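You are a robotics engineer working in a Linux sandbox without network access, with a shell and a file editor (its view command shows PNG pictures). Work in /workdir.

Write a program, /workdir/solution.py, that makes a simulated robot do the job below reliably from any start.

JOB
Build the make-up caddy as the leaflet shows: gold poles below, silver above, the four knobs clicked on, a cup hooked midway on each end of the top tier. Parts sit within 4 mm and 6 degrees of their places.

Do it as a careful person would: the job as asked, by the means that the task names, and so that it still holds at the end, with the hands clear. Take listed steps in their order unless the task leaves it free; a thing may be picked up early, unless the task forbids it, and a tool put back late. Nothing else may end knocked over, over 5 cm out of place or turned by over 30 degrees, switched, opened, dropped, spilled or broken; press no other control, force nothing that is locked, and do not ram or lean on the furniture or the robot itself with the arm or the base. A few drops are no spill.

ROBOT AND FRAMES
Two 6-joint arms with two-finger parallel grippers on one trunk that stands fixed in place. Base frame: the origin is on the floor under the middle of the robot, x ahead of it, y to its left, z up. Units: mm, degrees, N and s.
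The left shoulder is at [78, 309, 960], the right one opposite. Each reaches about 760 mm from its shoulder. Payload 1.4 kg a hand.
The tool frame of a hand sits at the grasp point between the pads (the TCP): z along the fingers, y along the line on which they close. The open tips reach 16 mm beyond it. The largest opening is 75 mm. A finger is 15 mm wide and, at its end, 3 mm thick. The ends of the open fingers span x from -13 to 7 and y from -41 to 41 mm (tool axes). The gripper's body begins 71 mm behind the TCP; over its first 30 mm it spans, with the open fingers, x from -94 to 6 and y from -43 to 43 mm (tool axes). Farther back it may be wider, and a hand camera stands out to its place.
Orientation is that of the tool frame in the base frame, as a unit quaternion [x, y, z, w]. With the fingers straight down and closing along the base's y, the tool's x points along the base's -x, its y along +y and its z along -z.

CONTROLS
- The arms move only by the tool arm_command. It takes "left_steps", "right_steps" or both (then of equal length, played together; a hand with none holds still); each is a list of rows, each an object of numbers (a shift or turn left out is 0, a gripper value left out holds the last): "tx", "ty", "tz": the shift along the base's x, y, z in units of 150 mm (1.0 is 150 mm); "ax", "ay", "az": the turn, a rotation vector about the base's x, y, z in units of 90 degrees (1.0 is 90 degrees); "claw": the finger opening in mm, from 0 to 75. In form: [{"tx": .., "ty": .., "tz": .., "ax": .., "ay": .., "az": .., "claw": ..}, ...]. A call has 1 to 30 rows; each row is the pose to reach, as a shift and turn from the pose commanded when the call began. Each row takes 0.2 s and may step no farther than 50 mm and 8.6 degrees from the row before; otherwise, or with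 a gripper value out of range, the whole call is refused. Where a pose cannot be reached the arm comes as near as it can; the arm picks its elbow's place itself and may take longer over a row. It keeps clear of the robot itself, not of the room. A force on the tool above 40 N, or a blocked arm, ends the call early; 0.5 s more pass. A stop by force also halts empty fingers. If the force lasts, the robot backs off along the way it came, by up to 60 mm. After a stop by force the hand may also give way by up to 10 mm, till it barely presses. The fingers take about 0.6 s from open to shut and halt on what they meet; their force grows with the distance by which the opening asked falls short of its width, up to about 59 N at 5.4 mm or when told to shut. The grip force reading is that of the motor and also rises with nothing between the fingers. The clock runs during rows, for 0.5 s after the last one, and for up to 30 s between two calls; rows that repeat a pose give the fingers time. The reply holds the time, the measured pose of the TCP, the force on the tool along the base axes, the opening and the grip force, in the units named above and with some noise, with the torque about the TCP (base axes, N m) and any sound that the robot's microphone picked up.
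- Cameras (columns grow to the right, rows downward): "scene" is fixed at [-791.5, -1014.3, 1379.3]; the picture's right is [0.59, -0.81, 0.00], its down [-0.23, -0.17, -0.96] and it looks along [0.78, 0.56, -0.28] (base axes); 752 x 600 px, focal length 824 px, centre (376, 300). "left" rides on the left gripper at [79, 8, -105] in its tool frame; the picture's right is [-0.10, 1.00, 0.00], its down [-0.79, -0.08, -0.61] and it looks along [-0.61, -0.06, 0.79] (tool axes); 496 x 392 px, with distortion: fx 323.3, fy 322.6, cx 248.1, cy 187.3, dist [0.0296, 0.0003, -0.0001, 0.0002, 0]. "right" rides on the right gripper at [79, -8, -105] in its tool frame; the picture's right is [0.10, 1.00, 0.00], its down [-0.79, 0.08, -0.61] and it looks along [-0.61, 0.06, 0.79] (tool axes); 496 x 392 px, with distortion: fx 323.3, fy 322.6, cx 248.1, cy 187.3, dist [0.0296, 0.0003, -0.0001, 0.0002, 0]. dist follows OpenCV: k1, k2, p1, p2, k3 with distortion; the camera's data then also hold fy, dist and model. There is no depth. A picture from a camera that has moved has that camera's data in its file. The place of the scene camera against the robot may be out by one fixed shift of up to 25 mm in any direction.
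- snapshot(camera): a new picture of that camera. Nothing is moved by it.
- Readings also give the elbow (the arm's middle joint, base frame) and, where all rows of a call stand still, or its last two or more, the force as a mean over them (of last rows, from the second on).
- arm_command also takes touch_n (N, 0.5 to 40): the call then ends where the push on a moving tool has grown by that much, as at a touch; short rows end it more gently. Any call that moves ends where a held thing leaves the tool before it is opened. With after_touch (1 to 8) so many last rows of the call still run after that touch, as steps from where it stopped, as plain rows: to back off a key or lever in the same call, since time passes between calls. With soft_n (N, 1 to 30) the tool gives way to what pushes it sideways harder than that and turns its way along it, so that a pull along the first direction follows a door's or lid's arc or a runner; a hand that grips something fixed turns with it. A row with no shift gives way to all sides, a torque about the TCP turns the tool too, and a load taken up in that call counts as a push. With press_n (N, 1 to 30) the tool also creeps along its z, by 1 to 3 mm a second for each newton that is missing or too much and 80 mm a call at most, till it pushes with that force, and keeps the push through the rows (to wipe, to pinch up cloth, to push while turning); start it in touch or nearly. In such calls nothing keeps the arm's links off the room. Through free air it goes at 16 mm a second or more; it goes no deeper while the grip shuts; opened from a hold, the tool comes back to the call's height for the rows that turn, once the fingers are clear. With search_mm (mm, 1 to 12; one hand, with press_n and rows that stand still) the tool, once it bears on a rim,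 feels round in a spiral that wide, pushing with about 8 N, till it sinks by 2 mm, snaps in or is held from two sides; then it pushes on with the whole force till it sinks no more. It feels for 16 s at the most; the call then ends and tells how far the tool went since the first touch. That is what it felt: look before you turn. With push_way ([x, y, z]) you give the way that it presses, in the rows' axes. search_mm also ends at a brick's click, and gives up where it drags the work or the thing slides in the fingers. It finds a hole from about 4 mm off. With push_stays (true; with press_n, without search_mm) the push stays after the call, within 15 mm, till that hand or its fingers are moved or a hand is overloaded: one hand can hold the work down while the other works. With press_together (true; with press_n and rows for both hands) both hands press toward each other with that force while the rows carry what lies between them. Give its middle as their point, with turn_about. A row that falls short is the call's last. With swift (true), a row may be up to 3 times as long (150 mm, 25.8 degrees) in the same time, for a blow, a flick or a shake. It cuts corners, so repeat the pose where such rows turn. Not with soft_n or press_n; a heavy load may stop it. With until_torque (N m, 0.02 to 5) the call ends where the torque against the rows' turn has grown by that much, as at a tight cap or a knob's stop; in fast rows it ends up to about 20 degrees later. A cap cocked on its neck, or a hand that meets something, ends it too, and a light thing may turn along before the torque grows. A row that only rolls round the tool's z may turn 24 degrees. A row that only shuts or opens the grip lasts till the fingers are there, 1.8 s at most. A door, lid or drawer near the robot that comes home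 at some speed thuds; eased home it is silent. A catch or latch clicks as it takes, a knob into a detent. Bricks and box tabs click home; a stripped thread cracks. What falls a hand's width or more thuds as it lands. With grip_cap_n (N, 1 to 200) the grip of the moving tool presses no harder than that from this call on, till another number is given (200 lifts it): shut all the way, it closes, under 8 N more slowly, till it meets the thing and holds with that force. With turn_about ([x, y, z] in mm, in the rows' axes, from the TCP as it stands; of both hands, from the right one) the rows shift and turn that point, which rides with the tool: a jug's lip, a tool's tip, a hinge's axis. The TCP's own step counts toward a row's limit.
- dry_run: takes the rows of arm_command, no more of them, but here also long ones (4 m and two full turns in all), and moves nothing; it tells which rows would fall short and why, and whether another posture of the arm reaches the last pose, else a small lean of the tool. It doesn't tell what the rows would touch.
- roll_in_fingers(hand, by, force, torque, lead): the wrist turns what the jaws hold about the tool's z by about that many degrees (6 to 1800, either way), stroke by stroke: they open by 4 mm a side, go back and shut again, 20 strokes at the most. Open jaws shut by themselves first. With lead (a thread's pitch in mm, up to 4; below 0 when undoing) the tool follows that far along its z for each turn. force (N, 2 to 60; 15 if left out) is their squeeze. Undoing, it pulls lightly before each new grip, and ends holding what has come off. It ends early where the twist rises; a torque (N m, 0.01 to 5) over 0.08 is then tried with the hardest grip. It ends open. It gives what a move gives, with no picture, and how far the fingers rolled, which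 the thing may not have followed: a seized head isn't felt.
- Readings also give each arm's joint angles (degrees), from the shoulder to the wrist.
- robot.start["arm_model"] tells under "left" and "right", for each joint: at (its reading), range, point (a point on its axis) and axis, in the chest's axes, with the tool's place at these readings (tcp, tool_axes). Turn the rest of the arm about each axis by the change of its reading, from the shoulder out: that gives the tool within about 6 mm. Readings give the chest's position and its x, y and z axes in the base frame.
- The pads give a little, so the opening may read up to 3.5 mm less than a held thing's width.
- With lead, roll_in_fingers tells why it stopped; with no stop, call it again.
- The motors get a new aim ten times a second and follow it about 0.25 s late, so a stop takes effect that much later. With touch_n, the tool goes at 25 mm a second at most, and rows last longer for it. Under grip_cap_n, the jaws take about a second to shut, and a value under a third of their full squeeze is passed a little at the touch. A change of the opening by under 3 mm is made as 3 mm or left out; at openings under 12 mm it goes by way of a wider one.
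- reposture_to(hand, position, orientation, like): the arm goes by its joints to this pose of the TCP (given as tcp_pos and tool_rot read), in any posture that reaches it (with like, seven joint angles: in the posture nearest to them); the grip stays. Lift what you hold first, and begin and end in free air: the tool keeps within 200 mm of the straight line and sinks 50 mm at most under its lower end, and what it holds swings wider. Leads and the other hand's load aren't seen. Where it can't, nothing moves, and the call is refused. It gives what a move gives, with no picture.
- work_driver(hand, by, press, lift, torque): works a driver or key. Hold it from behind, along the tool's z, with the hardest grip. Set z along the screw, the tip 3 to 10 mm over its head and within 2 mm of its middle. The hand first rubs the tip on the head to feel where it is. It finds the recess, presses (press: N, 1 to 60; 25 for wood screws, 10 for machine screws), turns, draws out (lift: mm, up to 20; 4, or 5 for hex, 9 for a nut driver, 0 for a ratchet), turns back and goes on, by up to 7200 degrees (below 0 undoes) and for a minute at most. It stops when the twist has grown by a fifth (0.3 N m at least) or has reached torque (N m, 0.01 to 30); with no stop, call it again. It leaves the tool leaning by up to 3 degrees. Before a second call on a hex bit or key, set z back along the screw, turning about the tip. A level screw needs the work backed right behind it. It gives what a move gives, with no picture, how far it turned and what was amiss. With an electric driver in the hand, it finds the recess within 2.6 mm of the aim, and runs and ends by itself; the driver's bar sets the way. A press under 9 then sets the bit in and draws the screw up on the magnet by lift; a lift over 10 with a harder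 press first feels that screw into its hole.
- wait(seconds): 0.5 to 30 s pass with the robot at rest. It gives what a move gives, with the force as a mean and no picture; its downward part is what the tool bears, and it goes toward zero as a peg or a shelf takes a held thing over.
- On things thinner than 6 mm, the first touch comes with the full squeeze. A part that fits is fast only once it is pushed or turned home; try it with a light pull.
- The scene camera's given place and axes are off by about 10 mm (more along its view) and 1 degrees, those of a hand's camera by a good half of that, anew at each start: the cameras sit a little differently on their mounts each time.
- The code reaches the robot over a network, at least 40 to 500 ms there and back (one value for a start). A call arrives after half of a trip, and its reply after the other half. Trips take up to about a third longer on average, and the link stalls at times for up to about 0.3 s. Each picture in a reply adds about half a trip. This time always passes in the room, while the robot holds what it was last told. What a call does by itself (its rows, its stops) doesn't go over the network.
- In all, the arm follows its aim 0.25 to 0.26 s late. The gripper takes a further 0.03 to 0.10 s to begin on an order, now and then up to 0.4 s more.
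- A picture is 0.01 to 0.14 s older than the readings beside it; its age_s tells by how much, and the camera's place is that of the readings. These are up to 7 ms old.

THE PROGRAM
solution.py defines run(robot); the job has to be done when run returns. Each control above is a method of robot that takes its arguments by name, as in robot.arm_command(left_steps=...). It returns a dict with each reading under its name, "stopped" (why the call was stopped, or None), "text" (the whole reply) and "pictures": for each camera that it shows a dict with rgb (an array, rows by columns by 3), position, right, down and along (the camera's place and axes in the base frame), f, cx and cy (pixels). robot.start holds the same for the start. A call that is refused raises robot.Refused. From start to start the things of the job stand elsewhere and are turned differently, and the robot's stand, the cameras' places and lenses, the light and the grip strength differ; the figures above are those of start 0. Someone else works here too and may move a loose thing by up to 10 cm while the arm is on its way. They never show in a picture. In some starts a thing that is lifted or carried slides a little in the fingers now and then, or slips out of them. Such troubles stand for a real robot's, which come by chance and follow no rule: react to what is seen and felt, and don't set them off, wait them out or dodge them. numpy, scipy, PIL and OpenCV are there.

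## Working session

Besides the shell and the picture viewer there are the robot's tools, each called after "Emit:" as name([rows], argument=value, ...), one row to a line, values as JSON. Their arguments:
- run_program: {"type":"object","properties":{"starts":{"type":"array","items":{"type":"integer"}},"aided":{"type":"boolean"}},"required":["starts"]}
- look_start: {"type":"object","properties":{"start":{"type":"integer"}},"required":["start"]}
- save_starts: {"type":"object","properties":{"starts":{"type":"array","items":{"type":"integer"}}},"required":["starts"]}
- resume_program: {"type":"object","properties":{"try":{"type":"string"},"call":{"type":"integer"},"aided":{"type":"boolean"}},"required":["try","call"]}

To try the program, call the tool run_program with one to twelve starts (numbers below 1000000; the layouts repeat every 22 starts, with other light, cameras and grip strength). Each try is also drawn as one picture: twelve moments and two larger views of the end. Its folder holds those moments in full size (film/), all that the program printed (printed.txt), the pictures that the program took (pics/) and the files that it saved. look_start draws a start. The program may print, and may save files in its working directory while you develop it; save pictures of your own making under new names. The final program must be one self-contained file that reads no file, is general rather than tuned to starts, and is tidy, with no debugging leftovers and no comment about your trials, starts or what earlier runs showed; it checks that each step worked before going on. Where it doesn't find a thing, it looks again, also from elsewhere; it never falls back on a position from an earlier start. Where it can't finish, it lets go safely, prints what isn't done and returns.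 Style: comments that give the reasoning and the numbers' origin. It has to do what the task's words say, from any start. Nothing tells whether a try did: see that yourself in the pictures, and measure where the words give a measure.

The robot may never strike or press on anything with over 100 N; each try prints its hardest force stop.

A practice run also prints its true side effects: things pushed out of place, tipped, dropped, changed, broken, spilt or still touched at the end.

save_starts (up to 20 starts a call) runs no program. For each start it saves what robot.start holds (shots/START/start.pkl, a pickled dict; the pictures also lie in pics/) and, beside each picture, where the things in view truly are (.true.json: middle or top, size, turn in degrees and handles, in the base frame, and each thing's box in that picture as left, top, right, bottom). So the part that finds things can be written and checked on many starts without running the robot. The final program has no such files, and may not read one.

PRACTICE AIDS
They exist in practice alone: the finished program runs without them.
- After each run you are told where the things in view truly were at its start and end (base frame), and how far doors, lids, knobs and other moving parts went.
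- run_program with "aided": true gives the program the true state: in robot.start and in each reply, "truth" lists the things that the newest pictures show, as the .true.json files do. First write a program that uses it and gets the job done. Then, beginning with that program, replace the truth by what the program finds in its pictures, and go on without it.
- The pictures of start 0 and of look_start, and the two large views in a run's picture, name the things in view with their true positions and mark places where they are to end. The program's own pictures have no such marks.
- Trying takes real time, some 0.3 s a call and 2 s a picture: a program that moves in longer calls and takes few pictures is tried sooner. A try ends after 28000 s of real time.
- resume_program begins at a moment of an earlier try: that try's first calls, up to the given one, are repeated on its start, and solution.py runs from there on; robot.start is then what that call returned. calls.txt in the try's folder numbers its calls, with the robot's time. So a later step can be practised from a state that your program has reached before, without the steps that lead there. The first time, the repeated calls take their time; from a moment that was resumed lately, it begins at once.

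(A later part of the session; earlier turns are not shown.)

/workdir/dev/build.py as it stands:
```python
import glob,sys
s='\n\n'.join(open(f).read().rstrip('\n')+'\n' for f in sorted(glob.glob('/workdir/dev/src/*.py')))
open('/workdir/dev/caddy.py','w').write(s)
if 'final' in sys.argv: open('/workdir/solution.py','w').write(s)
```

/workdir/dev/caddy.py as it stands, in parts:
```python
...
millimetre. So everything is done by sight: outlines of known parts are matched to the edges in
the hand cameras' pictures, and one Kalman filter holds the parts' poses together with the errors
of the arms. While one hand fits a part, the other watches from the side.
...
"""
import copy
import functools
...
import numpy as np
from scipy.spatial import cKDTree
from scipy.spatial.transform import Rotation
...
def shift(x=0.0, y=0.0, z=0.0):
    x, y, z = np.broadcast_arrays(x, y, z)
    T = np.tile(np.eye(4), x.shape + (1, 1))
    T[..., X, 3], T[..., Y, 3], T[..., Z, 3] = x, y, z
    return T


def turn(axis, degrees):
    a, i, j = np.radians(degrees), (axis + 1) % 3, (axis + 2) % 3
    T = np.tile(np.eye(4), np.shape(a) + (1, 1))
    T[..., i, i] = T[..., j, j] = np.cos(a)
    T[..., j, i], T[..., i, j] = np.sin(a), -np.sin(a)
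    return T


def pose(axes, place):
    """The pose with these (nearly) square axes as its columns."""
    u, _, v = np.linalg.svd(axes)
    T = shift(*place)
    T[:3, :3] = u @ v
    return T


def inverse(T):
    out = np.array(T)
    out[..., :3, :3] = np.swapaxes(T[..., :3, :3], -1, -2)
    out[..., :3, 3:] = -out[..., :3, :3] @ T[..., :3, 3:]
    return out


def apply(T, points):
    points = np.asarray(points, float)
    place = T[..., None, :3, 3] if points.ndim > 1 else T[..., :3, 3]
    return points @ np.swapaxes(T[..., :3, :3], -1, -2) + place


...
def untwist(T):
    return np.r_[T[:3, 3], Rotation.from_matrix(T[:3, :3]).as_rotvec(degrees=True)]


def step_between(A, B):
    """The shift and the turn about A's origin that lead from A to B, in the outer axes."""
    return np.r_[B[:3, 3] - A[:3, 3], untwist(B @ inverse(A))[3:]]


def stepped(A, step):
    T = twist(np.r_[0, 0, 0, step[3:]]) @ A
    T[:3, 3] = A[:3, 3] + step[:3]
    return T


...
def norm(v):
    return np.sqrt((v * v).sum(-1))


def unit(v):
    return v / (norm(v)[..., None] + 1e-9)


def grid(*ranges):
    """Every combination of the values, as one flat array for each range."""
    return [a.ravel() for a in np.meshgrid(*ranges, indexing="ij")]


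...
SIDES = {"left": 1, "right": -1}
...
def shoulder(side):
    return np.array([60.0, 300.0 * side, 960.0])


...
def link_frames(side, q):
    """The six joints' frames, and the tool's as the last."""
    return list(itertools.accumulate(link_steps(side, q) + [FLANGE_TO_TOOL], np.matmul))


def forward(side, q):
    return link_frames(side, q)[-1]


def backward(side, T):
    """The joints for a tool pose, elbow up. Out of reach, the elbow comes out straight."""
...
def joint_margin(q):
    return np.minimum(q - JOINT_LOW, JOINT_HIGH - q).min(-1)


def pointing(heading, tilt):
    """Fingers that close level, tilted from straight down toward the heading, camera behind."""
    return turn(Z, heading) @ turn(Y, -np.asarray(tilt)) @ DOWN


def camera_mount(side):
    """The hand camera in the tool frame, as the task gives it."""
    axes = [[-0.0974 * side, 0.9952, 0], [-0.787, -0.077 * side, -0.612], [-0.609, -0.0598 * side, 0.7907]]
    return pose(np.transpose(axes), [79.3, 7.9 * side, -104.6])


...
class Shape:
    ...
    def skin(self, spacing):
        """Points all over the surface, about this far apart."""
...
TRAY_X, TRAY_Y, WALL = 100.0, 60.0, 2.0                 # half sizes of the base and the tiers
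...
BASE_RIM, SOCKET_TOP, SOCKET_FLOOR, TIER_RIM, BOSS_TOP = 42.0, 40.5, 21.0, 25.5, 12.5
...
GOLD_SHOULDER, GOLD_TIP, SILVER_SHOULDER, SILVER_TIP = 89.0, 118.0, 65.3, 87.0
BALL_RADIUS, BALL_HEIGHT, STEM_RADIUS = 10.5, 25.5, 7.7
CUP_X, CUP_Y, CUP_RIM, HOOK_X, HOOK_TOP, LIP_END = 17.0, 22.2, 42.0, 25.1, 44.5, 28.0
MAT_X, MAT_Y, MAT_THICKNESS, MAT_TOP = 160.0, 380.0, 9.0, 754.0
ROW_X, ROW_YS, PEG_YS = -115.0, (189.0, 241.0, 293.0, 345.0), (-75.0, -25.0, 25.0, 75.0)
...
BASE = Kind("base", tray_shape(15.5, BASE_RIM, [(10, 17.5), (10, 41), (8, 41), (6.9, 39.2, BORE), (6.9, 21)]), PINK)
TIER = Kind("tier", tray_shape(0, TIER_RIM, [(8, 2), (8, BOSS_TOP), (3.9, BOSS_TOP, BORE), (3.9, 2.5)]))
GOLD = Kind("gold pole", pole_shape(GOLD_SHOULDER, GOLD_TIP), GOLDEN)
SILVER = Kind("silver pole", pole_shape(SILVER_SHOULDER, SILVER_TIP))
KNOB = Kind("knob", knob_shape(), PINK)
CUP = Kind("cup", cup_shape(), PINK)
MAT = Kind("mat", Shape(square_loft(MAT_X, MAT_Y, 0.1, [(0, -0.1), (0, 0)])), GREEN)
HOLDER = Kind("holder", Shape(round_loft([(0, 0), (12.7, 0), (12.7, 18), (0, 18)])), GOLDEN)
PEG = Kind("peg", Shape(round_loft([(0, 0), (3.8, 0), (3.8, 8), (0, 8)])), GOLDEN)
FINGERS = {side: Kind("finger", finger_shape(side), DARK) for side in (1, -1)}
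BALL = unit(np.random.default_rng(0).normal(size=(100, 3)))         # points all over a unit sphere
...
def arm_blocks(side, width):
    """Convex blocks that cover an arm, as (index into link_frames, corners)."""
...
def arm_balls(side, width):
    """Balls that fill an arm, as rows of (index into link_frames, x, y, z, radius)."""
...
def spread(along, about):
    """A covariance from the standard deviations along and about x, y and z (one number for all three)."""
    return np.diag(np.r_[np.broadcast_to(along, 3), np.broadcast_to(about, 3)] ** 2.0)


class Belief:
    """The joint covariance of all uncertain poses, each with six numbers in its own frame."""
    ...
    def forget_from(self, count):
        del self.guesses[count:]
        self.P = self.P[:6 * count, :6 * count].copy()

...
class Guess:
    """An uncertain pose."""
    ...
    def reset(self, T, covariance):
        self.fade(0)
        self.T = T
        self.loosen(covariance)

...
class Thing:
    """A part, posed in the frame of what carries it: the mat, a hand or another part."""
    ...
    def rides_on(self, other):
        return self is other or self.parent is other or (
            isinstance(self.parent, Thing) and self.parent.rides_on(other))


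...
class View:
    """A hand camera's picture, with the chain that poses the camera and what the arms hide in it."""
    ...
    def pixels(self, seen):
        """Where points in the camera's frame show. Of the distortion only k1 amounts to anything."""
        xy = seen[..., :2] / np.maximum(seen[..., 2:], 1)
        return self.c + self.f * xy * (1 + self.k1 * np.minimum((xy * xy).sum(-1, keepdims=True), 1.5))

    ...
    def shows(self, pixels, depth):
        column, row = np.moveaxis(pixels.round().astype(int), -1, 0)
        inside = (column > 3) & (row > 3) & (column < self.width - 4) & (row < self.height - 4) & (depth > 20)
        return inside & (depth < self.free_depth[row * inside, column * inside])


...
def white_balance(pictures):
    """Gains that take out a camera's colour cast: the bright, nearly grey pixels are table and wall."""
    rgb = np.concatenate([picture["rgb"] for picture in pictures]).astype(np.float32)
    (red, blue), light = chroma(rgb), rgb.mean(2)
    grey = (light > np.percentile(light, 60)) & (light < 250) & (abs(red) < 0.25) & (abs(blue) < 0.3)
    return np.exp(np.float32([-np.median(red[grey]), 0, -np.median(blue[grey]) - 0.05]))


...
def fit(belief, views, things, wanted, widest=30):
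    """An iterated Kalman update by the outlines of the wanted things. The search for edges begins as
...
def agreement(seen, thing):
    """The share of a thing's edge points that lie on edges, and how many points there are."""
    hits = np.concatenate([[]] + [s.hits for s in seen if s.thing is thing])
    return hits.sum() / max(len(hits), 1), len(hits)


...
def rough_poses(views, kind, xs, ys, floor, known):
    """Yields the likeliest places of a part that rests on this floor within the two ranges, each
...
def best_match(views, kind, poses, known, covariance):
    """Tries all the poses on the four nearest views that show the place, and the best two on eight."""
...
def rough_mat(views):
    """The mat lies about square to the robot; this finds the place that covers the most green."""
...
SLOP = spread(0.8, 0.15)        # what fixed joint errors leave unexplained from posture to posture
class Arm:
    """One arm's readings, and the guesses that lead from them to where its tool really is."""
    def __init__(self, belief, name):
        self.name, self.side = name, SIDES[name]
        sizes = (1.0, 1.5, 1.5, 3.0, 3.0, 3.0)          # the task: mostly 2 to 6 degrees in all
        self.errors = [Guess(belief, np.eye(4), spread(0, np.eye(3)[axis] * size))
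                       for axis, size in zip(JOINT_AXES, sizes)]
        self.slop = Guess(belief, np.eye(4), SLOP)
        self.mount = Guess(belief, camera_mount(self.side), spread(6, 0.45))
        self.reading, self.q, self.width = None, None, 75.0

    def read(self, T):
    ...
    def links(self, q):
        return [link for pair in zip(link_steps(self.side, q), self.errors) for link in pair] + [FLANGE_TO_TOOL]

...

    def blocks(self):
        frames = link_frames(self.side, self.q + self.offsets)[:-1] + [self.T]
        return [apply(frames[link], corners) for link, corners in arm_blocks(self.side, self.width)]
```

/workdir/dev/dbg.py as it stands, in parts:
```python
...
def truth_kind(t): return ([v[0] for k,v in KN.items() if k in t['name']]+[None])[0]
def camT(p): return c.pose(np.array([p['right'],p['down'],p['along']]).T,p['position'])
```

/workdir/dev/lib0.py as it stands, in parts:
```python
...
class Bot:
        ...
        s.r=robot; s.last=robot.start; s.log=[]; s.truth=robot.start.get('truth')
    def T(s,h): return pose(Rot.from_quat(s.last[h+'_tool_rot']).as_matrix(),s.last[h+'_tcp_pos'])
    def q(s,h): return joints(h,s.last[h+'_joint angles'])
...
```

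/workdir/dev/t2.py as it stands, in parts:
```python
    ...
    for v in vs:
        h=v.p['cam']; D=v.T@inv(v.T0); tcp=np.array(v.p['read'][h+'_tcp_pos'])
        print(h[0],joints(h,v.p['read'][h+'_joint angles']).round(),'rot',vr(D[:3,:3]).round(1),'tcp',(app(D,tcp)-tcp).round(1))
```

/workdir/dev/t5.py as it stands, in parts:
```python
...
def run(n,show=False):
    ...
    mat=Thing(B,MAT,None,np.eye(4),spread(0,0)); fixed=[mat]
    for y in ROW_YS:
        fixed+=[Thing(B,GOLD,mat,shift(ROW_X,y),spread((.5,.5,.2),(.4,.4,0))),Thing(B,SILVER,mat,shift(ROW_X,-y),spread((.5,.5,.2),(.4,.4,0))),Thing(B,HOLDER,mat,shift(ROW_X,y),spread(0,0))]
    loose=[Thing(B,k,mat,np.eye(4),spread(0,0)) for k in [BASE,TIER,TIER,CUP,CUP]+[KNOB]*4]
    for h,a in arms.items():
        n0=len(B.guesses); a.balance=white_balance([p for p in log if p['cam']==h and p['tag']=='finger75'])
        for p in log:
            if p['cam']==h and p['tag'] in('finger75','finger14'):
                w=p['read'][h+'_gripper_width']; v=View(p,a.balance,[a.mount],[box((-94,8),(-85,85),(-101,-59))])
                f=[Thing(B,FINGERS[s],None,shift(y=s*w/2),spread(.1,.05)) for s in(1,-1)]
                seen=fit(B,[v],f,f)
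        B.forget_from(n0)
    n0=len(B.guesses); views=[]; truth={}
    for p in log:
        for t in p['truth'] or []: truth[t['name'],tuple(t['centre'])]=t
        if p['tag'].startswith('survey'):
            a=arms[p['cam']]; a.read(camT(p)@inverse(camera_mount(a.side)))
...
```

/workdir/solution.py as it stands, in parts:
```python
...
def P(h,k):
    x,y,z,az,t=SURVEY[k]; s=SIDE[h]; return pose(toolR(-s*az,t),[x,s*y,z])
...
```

```bash
cd /workdir/dev; cat > src/70_planning.py <<'E'
# ------------------------------------------------------------------------------------- planning

RANDOM = np.random.default_rng(1)
FAR = 25.0                                                  # clearances beyond this are all alike
SWING = np.array([10, 10, 8, 4.5, 3.5, 2])                  # mm that a degree of each joint moves the hand
PLATFORM = shift(-130, 0, 825), (305, 425, 32)              # the robot's own deck: middle, half sizes
TRUNK = shift(0, 0, 1300), (60, 60, 500)
# The leaflet's easel stands behind the mat's right half; this is a box around it in the mat's frame.
LEAFLET = shift(397, -327, 120) @ turn(Z, -77), (220, 106, 145)


def ball_centres(arm, q, width, load=None):
    """Centres and radii of an arm's balls at read joint angles; `load` adds points in the tool frame."""
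    balls = arm_balls(arm.side, round(width))
    if load is not None:
        balls = np.r_[balls, np.c_[np.full(len(load), 6), load, np.zeros(len(load))]]
    frames = link_frames(arm.side, q + arm.offsets)
    centres = np.empty(q.shape[:-1] + (len(balls), 3))
    for link in set(balls[:, 0]):
        centres[..., balls[:, 0] == link, :] = apply(frames[int(link)], balls[balls[:, 0] == link, 1:4])
    return centres, balls[:, 4] + 3 * (balls[:, 4] > 14)    # the big balls are the rougher fit


def arm_cloud(arm, q, width, load=None):
    centres, radii = ball_centres(arm, q, width, load)
    big = radii > 7
    return np.r_[centres[~big], (centres[big, None] + radii[big, None, None] * BALL).reshape(-1, 3)]


def box_distance(points, T, half_sizes):
    beyond = abs(apply(inverse(T), points)) - half_sizes
    return norm(np.maximum(beyond, 0)) + np.minimum(beyond.max(-1), 0)


class Space:
    """What must not be touched: points on the things, the mat, the table and a few boxes."""

    def __init__(self, mat, clouds, floor=MAT_TOP - MAT_THICKNESS):
        self.mat, self.clouds, self.floor = mat, clouds, floor
        self.tree = cKDTree(np.concatenate([np.zeros((1, 3)), *clouds]), balanced_tree=False)

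    def plus(self, *clouds):
        return Space(self.mat, [*self.clouds, *clouds], self.floor)

    def distance(self, centres, radii=0.0):
        """From each ball to the nearest thing."""
        radii = np.broadcast_to(radii, centres.shape[:-1])
        gaps = np.min([box_distance(centres, *PLATFORM), box_distance(centres, *TRUNK),
                       box_distance(centres, self.mat @ LEAFLET[0], LEAFLET[1])], 0)
        for group in (radii < 14, radii >= 14):
            if group.any():
                bound = FAR + radii[group].max()
                gaps[group] = np.minimum(gaps[group], self.tree.query(centres[group], distance_upper_bound=bound)[0])
        return np.minimum(gaps - radii, FAR)

    def height(self, centres, radii=0.0):
        """From each ball to the mat or the table."""
        above_mat = box_distance(centres, self.mat @ shift(z=-50), (MAT_X, MAT_Y, 50))
        return np.minimum(above_mat, centres[..., Z] - self.floor) - radii

    def clearance(self, arm, q, width, load=None):
        balls = ball_centres(arm, q, width, load)
        return np.minimum(self.distance(*balls), self.height(*balls)).min(-1)


def straight(a, b, spacing):
    return a + np.linspace(0, 1, int(norm((b - a) * SWING) / spacing) + 2)[:, None] * (b - a)


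def find_path(arm, space, goal, load=None, room=15.0):
    """The joint angles at the corners of a short free way to the goal, or None. It is a random
    roadmap whose legs are checked only when the shortest way uses them."""
    ends = np.array([arm.q, goal])
    at_ends = space.clearance(arm, ends, arm.width, load)

    def free(q):
        # Near an end that is itself tight, the way only has to widen as it leaves.
        needed = (at_ends - 1 + 0.1 * norm((q[:, None] - ends) * SWING)).min(1)
        return space.clearance(arm, q, arm.width, load) >= np.minimum(needed, room)

    if free(straight(*ends, 12)).all():
        return ends
    for count in (150, 600):
        up, back = grid((40, 90, 150), (0, 60, 140))
        tools = forward(arm.side, ends)[:, None]
        away = unit((tools[..., :3, 3] - shoulder(arm.side)) * [1, 1, 0]) * back[:, None]
        raised = backward(arm.side, shift(-away[..., X], -away[..., Y], up) @ tools).reshape(-1, 6)
        scatter = RANDOM.normal(size=(count, 6)) * [25, 25, 25, 25, 15, 20] * RANDOM.uniform(0.2, 1.3, (count, 1))
        nodes = np.r_[raised, ends[0] + RANDOM.uniform(0, 1, (count, 1)) * (ends[1] - ends[0]) + scatter]
        nodes = nodes[joint_margin(nodes) > 3]
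        nodes = np.r_[ends, nodes[free(nodes)]]
        lengths, checked = norm((nodes[:, None] - nodes) * SWING) + 40, set()
        while len(checked) < count:
            previous = dijkstra(lengths, indices=1, return_predecessors=True)[1]
            if previous[0] < 0:
                break
            way = [0]
            while way[-1] != 1:
                way.append(previous[way[-1]])
            for leg in set(itertools.pairwise(way)) - checked:
                checked.add(leg)
                if not free(straight(*nodes[list(leg)], 12)).all():
                    lengths[leg] = lengths[leg[::-1]] = 0           # no leg
                    break
            else:
                return nodes[way]
    return None


def viewpoints(arm, space, targets, distances, tilts, count=2500):
    """Random free postures whose camera faces one of the targets. Gives joints and cameras."""
    def between(limits):
        return RANDOM.uniform(*limits, count)

    mount = arm.mount.T
    tools = pointing(between((-150, 150)), between(tilts))
    cameras = tools @ mount @ turn(Z, between((-20, 20)))
    # The target shows just beyond the fingertips, where the picture is free all across.
    ray = cameras[:, :3, :3] @ unit(np.array([0, -0.13, 1]))
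    cameras[:, :3, 3] = targets[RANDOM.integers(len(targets), size=count)] - ray * between(distances)[:, None]
    q = backward(arm.side, cameras @ inverse(mount)) - arm.offsets
    usable = np.flatnonzero(joint_margin(q) > 6)[:400]
    usable = usable[space.clearance(arm, q[usable], 75) > 20]
    return q[usable], cameras[usable]


def line_of_sight(space, cameras, targets, short_of):
    """For each camera and target, whether the way between is free until so many mm before the target."""
    toward = cameras[:, None, :3, 3] - targets
    points = targets[:, None] + unit(toward)[:, :, None] * np.arange(short_of, 260, 8.0)[:, None]
    beyond = np.arange(short_of, 260, 8.0) > norm(toward)[..., None]
    return ((space.tree.query(points, distance_upper_bound=6)[0] > 5) | beyond).all(-1)


# --------------------------------------------------------------------------------------- grasps

Grasp = collections.namedtuple("Grasp", "T opening cost")       # the tool in the part's frame
Move = collections.namedtuple("Move", "cost thing arm grasp start goal")
HOVER = {BASE: 45, TIER: 45, GOLD: 70, SILVER: 60, KNOB: 45, CUP: 50}       # the fingers are then clear above it


def finger_drop(tilt):
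    """How far the fingertips' lowest corner lies under the TCP."""
    return 16 * math.cos(math.radians(tilt)) + 7 * abs(math.sin(math.radians(tilt)))


@functools.cache
def grasps_of(kind):
    """The ways to hold a part. For round parts, `likenesses` supplies the turn about their axis."""
    found = []
    if kind in (GOLD, SILVER):
        top = GOLD_SHOULDER if kind is GOLD else SILVER_SHOULDER
        for below, tilt in itertools.product((14, 28), range(-140, 141, 10)):
            found.append(Grasp(shift(z=top - below) @ pointing(0, tilt) @ shift(3, 0, -5 - 5 * (below > 20)), 34,
                               abs(abs(tilt) - 40) / 100 + 0.3 * (below > 20)))
    if kind is KNOB:        # by the ball, near the tips, since the ball lies only 10 mm above the table
        for tilt, x in itertools.product(range(-150, 151, 5), (-2, 0, 3)):
            found.append(Grasp(shift(z=BALL_HEIGHT) @ pointing(0, tilt) @ shift(x, 0, -10), 35, abs(x) / 20))
    if kind in (BASE, TIER):        # by a wall, as deep as the floor allows
        for heading, tilt in itertools.product((0, 90, 180, 270), (-30, -15, 0, 15, 30, 40, 50, 58)):
            out, length = (TRAY_Y, TRAY_X) if heading % 180 == 0 else (TRAY_X, TRAY_Y)
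            for side, along in itertools.product((1, -1), (0, -15, 15) + (-35, 35, -55) * (length == TRAY_X)):
                z = (BASE_RIM if kind is BASE else TIER_RIM) - 18 + finger_drop(tilt)
                found.append(Grasp(turn(Z, heading) @ shift(along, side * (out - WALL / 2), z) @ pointing(0, tilt)
                                   @ shift(x=0), 22, abs(along) / 50 + out / 200))
    if kind is CUP:
        for way, tilt in itertools.product((0, 180), range(-120, 121, 10)):
            z, tool = CUP_RIM - 17 + finger_drop(tilt), turn(Z, way) @ pointing(0, tilt)
            found.append(Grasp(shift(-3, 0, 26) @ tool @ shift(z=-4), 64, 0.3))                 # across it
            if abs(tilt) <= 60:
                found.append(Grasp(shift(1.4 - CUP_X, 0, z) @ turn(Z, 90) @ tool, 20, 0.2))     # by a wall
                found += [Grasp(shift(-3, s * (CUP_Y - 1.4), z) @ tool, 20, 0.6) for s in (1, -1)]
    own = cKDTree(kind.skin)

    def fits(grasp):
        balls = arm_balls(0, grasp.opening)
        balls = balls[balls[:, 0] == 6]
        return (own.query(apply(grasp.T, balls[:, 1:4]))[0] - balls[:, 4] - 8 * (balls[:, 4] > 14)).min() > 3

    return [grasp for grasp in found if fits(grasp)]


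def likenesses(kind, T):
    """The poses that look the same as T. A lying round part keeps only those with y about level."""
    if kind is CUP:
        return T[None]
    if kind in (BASE, TIER):
        return T @ turn(Z, [0, 180])
    if T[Z, Z] > 0.85:
        return T @ turn(Z, np.arange(0, 360, 15))
    return T @ turn(Z, math.degrees(math.atan2(T[Z, Y], T[Z, X])) + np.array([0, 180]))


def grasp_costs(arm, space, kind, poses, wanted=None):
    """For each pose and grasp, how awkward it is to come straight down to it; infinite if impossible."""
    grasps = grasps_of(kind)
    tools = poses[:, None] @ np.array([g.T for g in grasps])
    q = backward(arm.side, shift(z=np.array([0, 0.4, 1]) * HOVER[kind])[:, None, None] @ tools) - arm.offsets
    margin = joint_margin(q).min(0)
    possible = (margin > 3) & (True if wanted is None else wanted) & (tools[..., Z, Z] < -0.3)
    costs = np.where(possible, 4 * np.exp(-np.abs(margin) / 6), np.inf)
    for opening in {g.opening for g in grasps}:
        for level in q:
            chosen = np.isfinite(costs) & [g.opening == opening for g in grasps]
            if chosen.any():
                balls = ball_centres(arm, level[chosen], opening)
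                gap, height = space.distance(*balls).min(-1), space.height(*balls).min(-1)
                costs[chosen] += np.where((gap > 1) & (height > 0.3), 2 * np.exp(-abs(gap) / 4) + np.exp(-abs(height)), np.inf)
    return costs


def best_of(arm, space, kind, T):
    """For each grasp, its least cost among T's likenesses, and that likeness."""
    poses = likenesses(kind, T)
    costs = grasp_costs(arm, space, kind, poses)
    return costs.min(0), poses[costs.argmin(0)]


def direct_move(arms, thing, goal, space, goal_space=None):
    """The best way to bring a thing to the goal without changing the grasp."""
    grasps, moves = grasps_of(thing.kind), []
    for arm in arms:
        (picks, starts), (puts, goals) = best_of(arm, space, thing.kind, thing.T), best_of(
            arm, goal_space or space, thing.kind, goal)
        costs = picks + puts + [g.cost for g in grasps]
        k = costs.argmin()
        moves.append(Move(costs[k], thing, arm, grasps[k], starts[k], goals[k]))
    return min(moves, key=lambda move: move.cost)


def detour(arms, thing, goal, spots, space, later_space):
    """The best move to one of the resting spots, from which a second move reaches the goal."""
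    kind, grasps = thing.kind, grasps_of(thing.kind)
    own_costs = np.array([g.cost for g in grasps])
    poses = np.array([likenesses(kind, spot) for spot in spots])
    firsts, seconds = [], np.full(len(spots), np.inf)
    for arm in arms:
        picks, starts = best_of(arm, space, kind, thing.T)
        puts = best_of(arm, later_space, kind, goal)[0]
        for ends, room in ((picks, space), (puts, later_space)):
            wanted = ends + own_costs <= min(np.sort(ends + own_costs)[:25].max(), 1e3)
            costs = grasp_costs(arm, room, kind, poses.reshape(-1, 4, 4), wanted) + ends + own_costs
            costs = costs.reshape(len(spots), -1)
            if ends is puts:
                seconds = np.minimum(seconds, costs.min(1))
            else:
                for spot, best in enumerate(costs.argmin(1)):
                    likeness, k = divmod(best, len(grasps))
                    firsts.append((spot, Move(costs[spot, best], thing, arm, grasps[k], starts[k], poses[spot, likeness])))
    # Where no second move is in sight, a spot nearer to the goal is still a gain.
    seconds = np.minimum(seconds, 30 + norm(np.array(spots)[:, :3, 3] - goal[:3, 3]) / 20)
    return min((move._replace(cost=move.cost + seconds[spot]) for spot, move in firsts), key=lambda move: move.cost)
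E
sed -i 's/^import copy/import collections\nimport copy/; s/^from scipy.spatial import cKDTree/from scipy.sparse.csgraph import dijkstra\nfrom scipy.spatial import cKDTree/' src/10_geometry.py
cat > src/80_bench.py <<'E'
# ------------------------------------------------------------------------- moving and looking

class Trouble(Exception):
    """A step did not work out; the message says how."""


def note(*words):
    print(*words)


class Bench:
    """The robot and all that is known about the table: it moves the arms and looks."""

    def __init__(self, robot):
        self.robot, self.belief = robot, Belief()
        self.arms = [Arm(self.belief, name) for name in SIDES]
        self.read(robot.start)
        self.homes = {arm: backward(arm.side, shift(270, 430 * arm.side, 1010) @ pointing(20 * arm.side, 0))
                      for arm in self.arms}
        self.mat = self.new(MAT, None, shift(500, 0, MAT_TOP))
        upright = spread((0.5, 0.5, 0.2), (0.4, 0.4, 0))
        self.parts = [self.new(kind, self.mat, shift(ROW_X, side * y), upright)
                      for kind, side in ((GOLD, 1), (SILVER, -1)) for y in ROW_YS]
        fittings = [self.new(kind, self.mat, shift(ROW_X, y)) for kind, ys in ((HOLDER, ROW_YS), (PEG, PEG_YS)) for y in ys]
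        self.known = [self.mat, *fittings, *self.parts]
        self.parts += [self.new(kind, self.mat, np.eye(4)) for kind in [BASE] + [TIER] * 2 + [CUP] * 2 + [KNOB] * 4]
        self.floor = MAT_TOP + GOLD_TIP + 15        # until the table has been seen, the arms stay above all parts

    def new(self, kind, parent, T, covariance=np.zeros((6, 6))):
        return Thing(self.belief, kind, parent, T, covariance)

    def other(self, arm):
        return self.arms[arm is self.arms[0]]

    def held_by(self, arm):
        return next((thing for thing in self.known if thing.parent is arm), None)

    def space(self, without=None, around=None):
        """The things that stand, and the arm `around` as it is now."""
        clouds = [apply(thing.T, thing.kind.skin) for thing in self.known[1:]
                  if thing is not without and not any(thing.rides_on(arm) for arm in self.arms)]
        if around:
            clouds.append(arm_cloud(around, around.q, around.width, self.load(around)))
        return Space(self.mat.T, clouds, self.floor)

    def load(self, arm):
        """Some 400 points on what the arm holds, in the tool frame."""
        thing = self.held_by(arm)
        return thing and apply(thing.guess.T, thing.kind.skin[::len(thing.kind.skin) // 400 + 1])

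    # ------------------------------------------------------------------------------------ moving

    def read(self, reply):
        for arm in self.arms:
            turned = Rotation.from_quat(reply[arm.name + "_tool_rot"]).as_matrix()
            arm.read(pose(turned, reply[arm.name + "_tcp_pos"]))
            arm.width = max(reply[arm.name + "_gripper_width"], 0)

    def command(self, arm, poses, claw=None, origin=None, **options):
        """Plays rows through these read poses. They count from the reading, so the lead that the
        command has over the soft arm is kept. Gives why the call was stopped, or None."""
        origin = arm.reading if origin is None else origin
        rows = [dict(zip(("tx", "ty", "tz", "ax", "ay", "az"),
                         (step_between(origin, T) / [150, 150, 150, 90, 90, 90]).tolist())) for T in poses]
        for row in rows if claw is not None else []:
            row["claw"] = float(claw)
        reply = self.robot.arm_command(**{arm.name + "_steps": rows}, **options)
        self.read(reply)
        return reply["stopped"]

    def grip(self, arm, opening, force=200):
        return self.command(arm, [arm.reading] * 3, opening, grip_cap_n=force)

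    def travel(self, arm, goal, claw=None):
        """Takes the arm to these joint angles on a free way. The other arm makes room if it must."""
        other = self.other(arm)
        if claw is not None and claw < arm.width - 3:
            self.grip(arm, claw)
        for attempt in range(2):
            space = self.space(around=other)
            blocked = space.clearance(arm, goal, arm.width, self.load(arm)) < min(
                12, self.space().clearance(arm, goal, arm.width, self.load(arm)) - 1)
            path = None if blocked else find_path(arm, space, goal, self.load(arm))
            if path is not None or attempt or norm((other.q - self.homes[other]) * SWING) < 50:
                break
            self.travel(other, self.homes[other])
        if path is None:
            raise Trouble(f"no free way for the {arm.name} arm")
        self.play(arm, path)
        if claw is not None and claw > arm.width + 3:
            self.grip(arm, claw)

    def play(self, arm, path):
        """Rows of at most 40 mm and 7 degrees along the path; shorter ones toward its ends and corners."""
        poses = [arm.reading]
        for a, b in itertools.pairwise(path):
            q = straight(a, b, 10)
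            tools = forward(arm.side, q)
            steps = np.array([step_between(A, B) for A, B in itertools.pairwise(tools)])
            effort = np.r_[0, np.cumsum(np.maximum(norm(steps[:, :3]) / 40, norm(steps[:, 3:]) / 7))]
            count = math.ceil(effort[-1] + 1.2)
            speeds = np.minimum(np.minimum(np.arange(count), np.arange(count)[::-1]) + 0.4, 1)
            marks = np.cumsum(speeds) / speeds.sum() * effort[-1]
            poses += list(forward(arm.side, a + np.interp(marks, effort, np.linspace(0, 1, len(q)))[:, None] * (b - a)))
        for k in range(0, len(poses) - 1, 30):
            stopped = self.command(arm, poses[k + 1:k + 31], origin=poses[k])
            if stopped:
                raise Trouble(f"the {arm.name} arm was stopped: {stopped}")

    def shift_by(self, arm, step, speed=15, **options):
        count = min(30, math.ceil(max(norm(step[:3]) / speed, norm(step[3:]) / 4, 1)))
        return self.command(arm, [stepped(arm.reading, step * (k + 1) / count) for k in range(count)], **options)

    def servo(self, arm, T, tolerance=1.0, tries=3, speed=15):
        """Brings the real tool straight to T; the soft arm falls short, so it is sent on by what is left."""
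        for _ in range(tries):
            step = step_between(arm.T, T)
            if norm(step[:3]) < tolerance and norm(step[3:]) < tolerance:
                return
            stopped = self.shift_by(arm, step_between(arm.reading, forward(arm.side, arm.joints_for(T))), speed)
            if stopped:
                raise Trouble(f"the {arm.name} arm was stopped: {stopped}")

    # ----------------------------------------------------------------------------------- looking

    def picture(self, arm):
        picture = self.robot.snapshot(camera=arm.name)["pictures"][arm.name]
        camera = pose(np.transpose([picture["right"], picture["down"], picture["along"]]), picture["position"])
        arm.read(camera @ inverse(camera_mount(arm.side)))
        return picture

    def view(self, arm, own_slop=False):
        """A new view. One that is to outlast the arm's next move needs a slop of its own."""
        picture = self.picture(arm)
        slop = Guess(self.belief, np.eye(4), SLOP) if own_slop else arm.slop
        return View(picture, arm.balance, arm.links(arm.q) + [slop, arm.mount], arm.blocks() + self.other(arm).blocks())

    def look(self, *arms):
        """Takes a picture with each of the arms and fits all known things to them."""
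        views = [self.view(arm) for arm in arms]
        return fit(self.belief, views, self.known, [thing for thing in self.known if thing.kind is not PEG])

    def calibrate(self, arm):
        """The camera sits up to 17 mm from its given place. Its own fingers, dark against the wall, show where."""
        self.travel(arm, backward(arm.side, shift(450, 430 * arm.side, 1000) @ pointing(20 * arm.side, 38)))
        count = len(self.belief.guesses)
        for opening in (20, 75):
            self.grip(arm, opening)
            picture = self.picture(arm)
            arm.balance = white_balance([picture])
            body = [corners for link, corners in arm_blocks(arm.side, arm.width)[:1]]
            fingers = [self.new(FINGERS[s], None, shift(y=s * arm.width / 2), spread(0.1, 0.05)) for s in (1, -1)]
            seen = fit(self.belief, [View(picture, arm.balance, [arm.mount], body)], fingers, fingers)
            note("fingers", arm.name, [agreement(seen, finger) for finger in fingers])
        self.belief.forget_from(count)
        arm.lens = View(picture, arm.balance, [arm.mount], [c for link, c in arm_blocks(arm.side, 75) if link == 6])

    def tour(self, arms, spots, count, distances, earlier=()):
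        """Takes so many views that between them show the spots as often and as variously as may be."""
        def shown(arm, cameras):
            seen = apply(inverse(cameras), spots)
            visible = arm.lens.shows(arm.lens.pixels(seen), seen[..., Z])
            toward = cameras[:, None, :3, 3] - spots
            return visible * np.minimum(1, 350 / norm(toward)) ** 2 * (unit(toward)[..., Z] > 0.35), unit(toward)

        space, options, chosen = self.space(), [], []
        for arm in arms:
            q, cameras = viewpoints(arm, space, spots, distances, (-25, 35))
            worth, toward = shown(arm, cameras)
            if len(spots) < 40:
                worth = worth * line_of_sight(space, cameras, spots, 45)
            options += [[arm, *option] for option in zip(q, worth, toward)]
        taken = [tuple(a[0] for a in shown(arms[0], view.T[None])) for view in earlier]
        for _ in range(min(count, len(options))):
            for worth, toward in taken:
                for option in options:      # a spot that has been seen is worth less, most so from the same side
                    option[2] = option[2] * (1 - worth * (0.3 + 0.6 * np.maximum((option[3] * toward).sum(1), 0) ** 8))
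            arm, q, *last = options.pop(max(range(len(options)), key=lambda k: options[k][2].sum()))
            chosen.append((arm, q))
            taken = [last]
        views = []
        while chosen:
            arm, q = chosen.pop(min(range(len(chosen)), key=lambda k: norm((chosen[k][1] - chosen[k][0].q) * SWING)
                                    + 1e4 * (chosen[k][0] is not chosen[0][0])))
            self.travel(arm, q, 75)
            views.append(self.view(arm, own_slop=True))
        return views

    def ground(self, xs, ys, spacing):
        """Points a little above the mat's level, over these ranges of its frame."""
        return apply(self.mat.T, np.stack(grid(np.arange(*xs, spacing), np.arange(*ys, spacing), [10]), -1))

    def survey(self):
        """Finds the mat, the arms' errors and the loose parts."""
        for arm in self.arms:
            self.calibrate(arm)
        count, views = len(self.belief.guesses), []
        for arm, (x, y, heading) in itertools.product(self.arms, ((300, 330, -5), (280, 150, -25))):
            self.travel(arm, backward(arm.side, shift(x, y * arm.side, 1020) @ pointing(heading * arm.side, 0)))
            views.append(self.view(arm, own_slop=True))
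        rough = rough_mat(views)
        if rough is None:
            raise Trouble("the mat is not to be seen")
        self.mat.guess.reset(rough, spread((25, 25, 1), (0.05, 0.05, 3)))
        views += self.tour(self.arms, self.ground(*TABLE_AREA, 35), 12, (280, 450), views)
        prior = self.belief.P.copy()
        fit(self.belief, views, self.known, [self.mat], 60)
        self.belief.P = prior       # the same pictures are used again, with the poles to sharpen the fit
        seen = fit(self.belief, views, self.known, [t for t in self.known if t.kind is not PEG], 12)
        note("mat", untwist(self.mat.T), agreement(seen, self.mat), [arm.offsets for arm in self.arms])
        for kind in (BASE, TIER, CUP, KNOB):
            self.find([part for part in self.parts if part.kind is kind], views, self.ground(*TABLE_AREA, 20))
        self.belief.forget_from(count)
        self.floor = self.mat.T[Z, 3] - MAT_THICKNESS

    def find(self, missing, views, area):
        """Finds the missing parts, all of one kind, in the views. Doubtful places get a closer look."""
        kind, (low, high) = missing[0].kind, (area.min(0), area.max(0))
        loose = spread(4, (5, 5, 4 if kind in (BASE, TIER) else 20))
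        places = rough_poses(views, kind, (low[X], high[X]), (low[Y], high[Y]), self.mat.T[Z, 3] - 2, self.known)
        for poses in itertools.islice(places, len(missing) + 4):
            merit, T = best_match(views, kind, poses, self.known, loose)
            note("find", kind.name, merit, T[:3, 3])
            if 0.2 < merit < 0.6:
                middle = apply(poses[0], kind.shape.middle)
                near = 170 + 1.2 * kind.shape.radius
                closer = self.tour(self.arms, middle + kind.shape.radius * BALL[:12] * [1, 1, 0], 3, (near, near + 70))
                views = views + closer
                fit(self.belief, closer, self.known, [t for t in self.known if t.kind is not PEG], 8)
                merit, T = best_match(views, kind, poses + [T], self.known, loose)
                note("  closer", merit, T[:3, 3])
            if merit > 0.45:
                thing = missing.pop()
                thing.parent = self.mat
                thing.guess.reset(inverse(self.mat.T) @ T, spread(3, 4))
                self.known.append(thing)
                fit(self.belief, views, self.known, [thing], 6)
                if not missing:
                    return


TABLE_AREA = (-230, 300), (-490, 490)       # where loose parts can lie within reach, in the mat's frame
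E
python3 - <<'E'
p='/workdir/dev/src/60_arm.py'; s=open(p).read()
s=s.replace("""    def blocks(self):""","""    def joints_for(self, T):
        \"\"\"The read joint angles at which the real tool is at T.\"\"\"
        return backward(self.side, T @ inverse(self.slop.T)) - self.offsets

    def blocks(self):""")
s=s.replace("self.reading, self.q, self.width = None, None, 75.0","self.reading, self.q, self.width = None, None, 75.0\n        self.balance, self.lens = None, None            # its camera's colour gains, and a view of the open hand")
open(p,'w').write(s)
E
python3 build.py; OMP_NUM_THREADS=1 python3 -c "
import caddy as c,time
t=time.time(); print([(k.name,len(c.grasps_of(k))) for k in c.HOVER],time.time()-t,len(c.arm_balls(1,30)))"
```

```text
[('base', 244), ('tier', 252), ('gold pole', 57), ('silver pole', 58), ('knob', 183), ('cup', 54)] 0.1994476318359375 103
```

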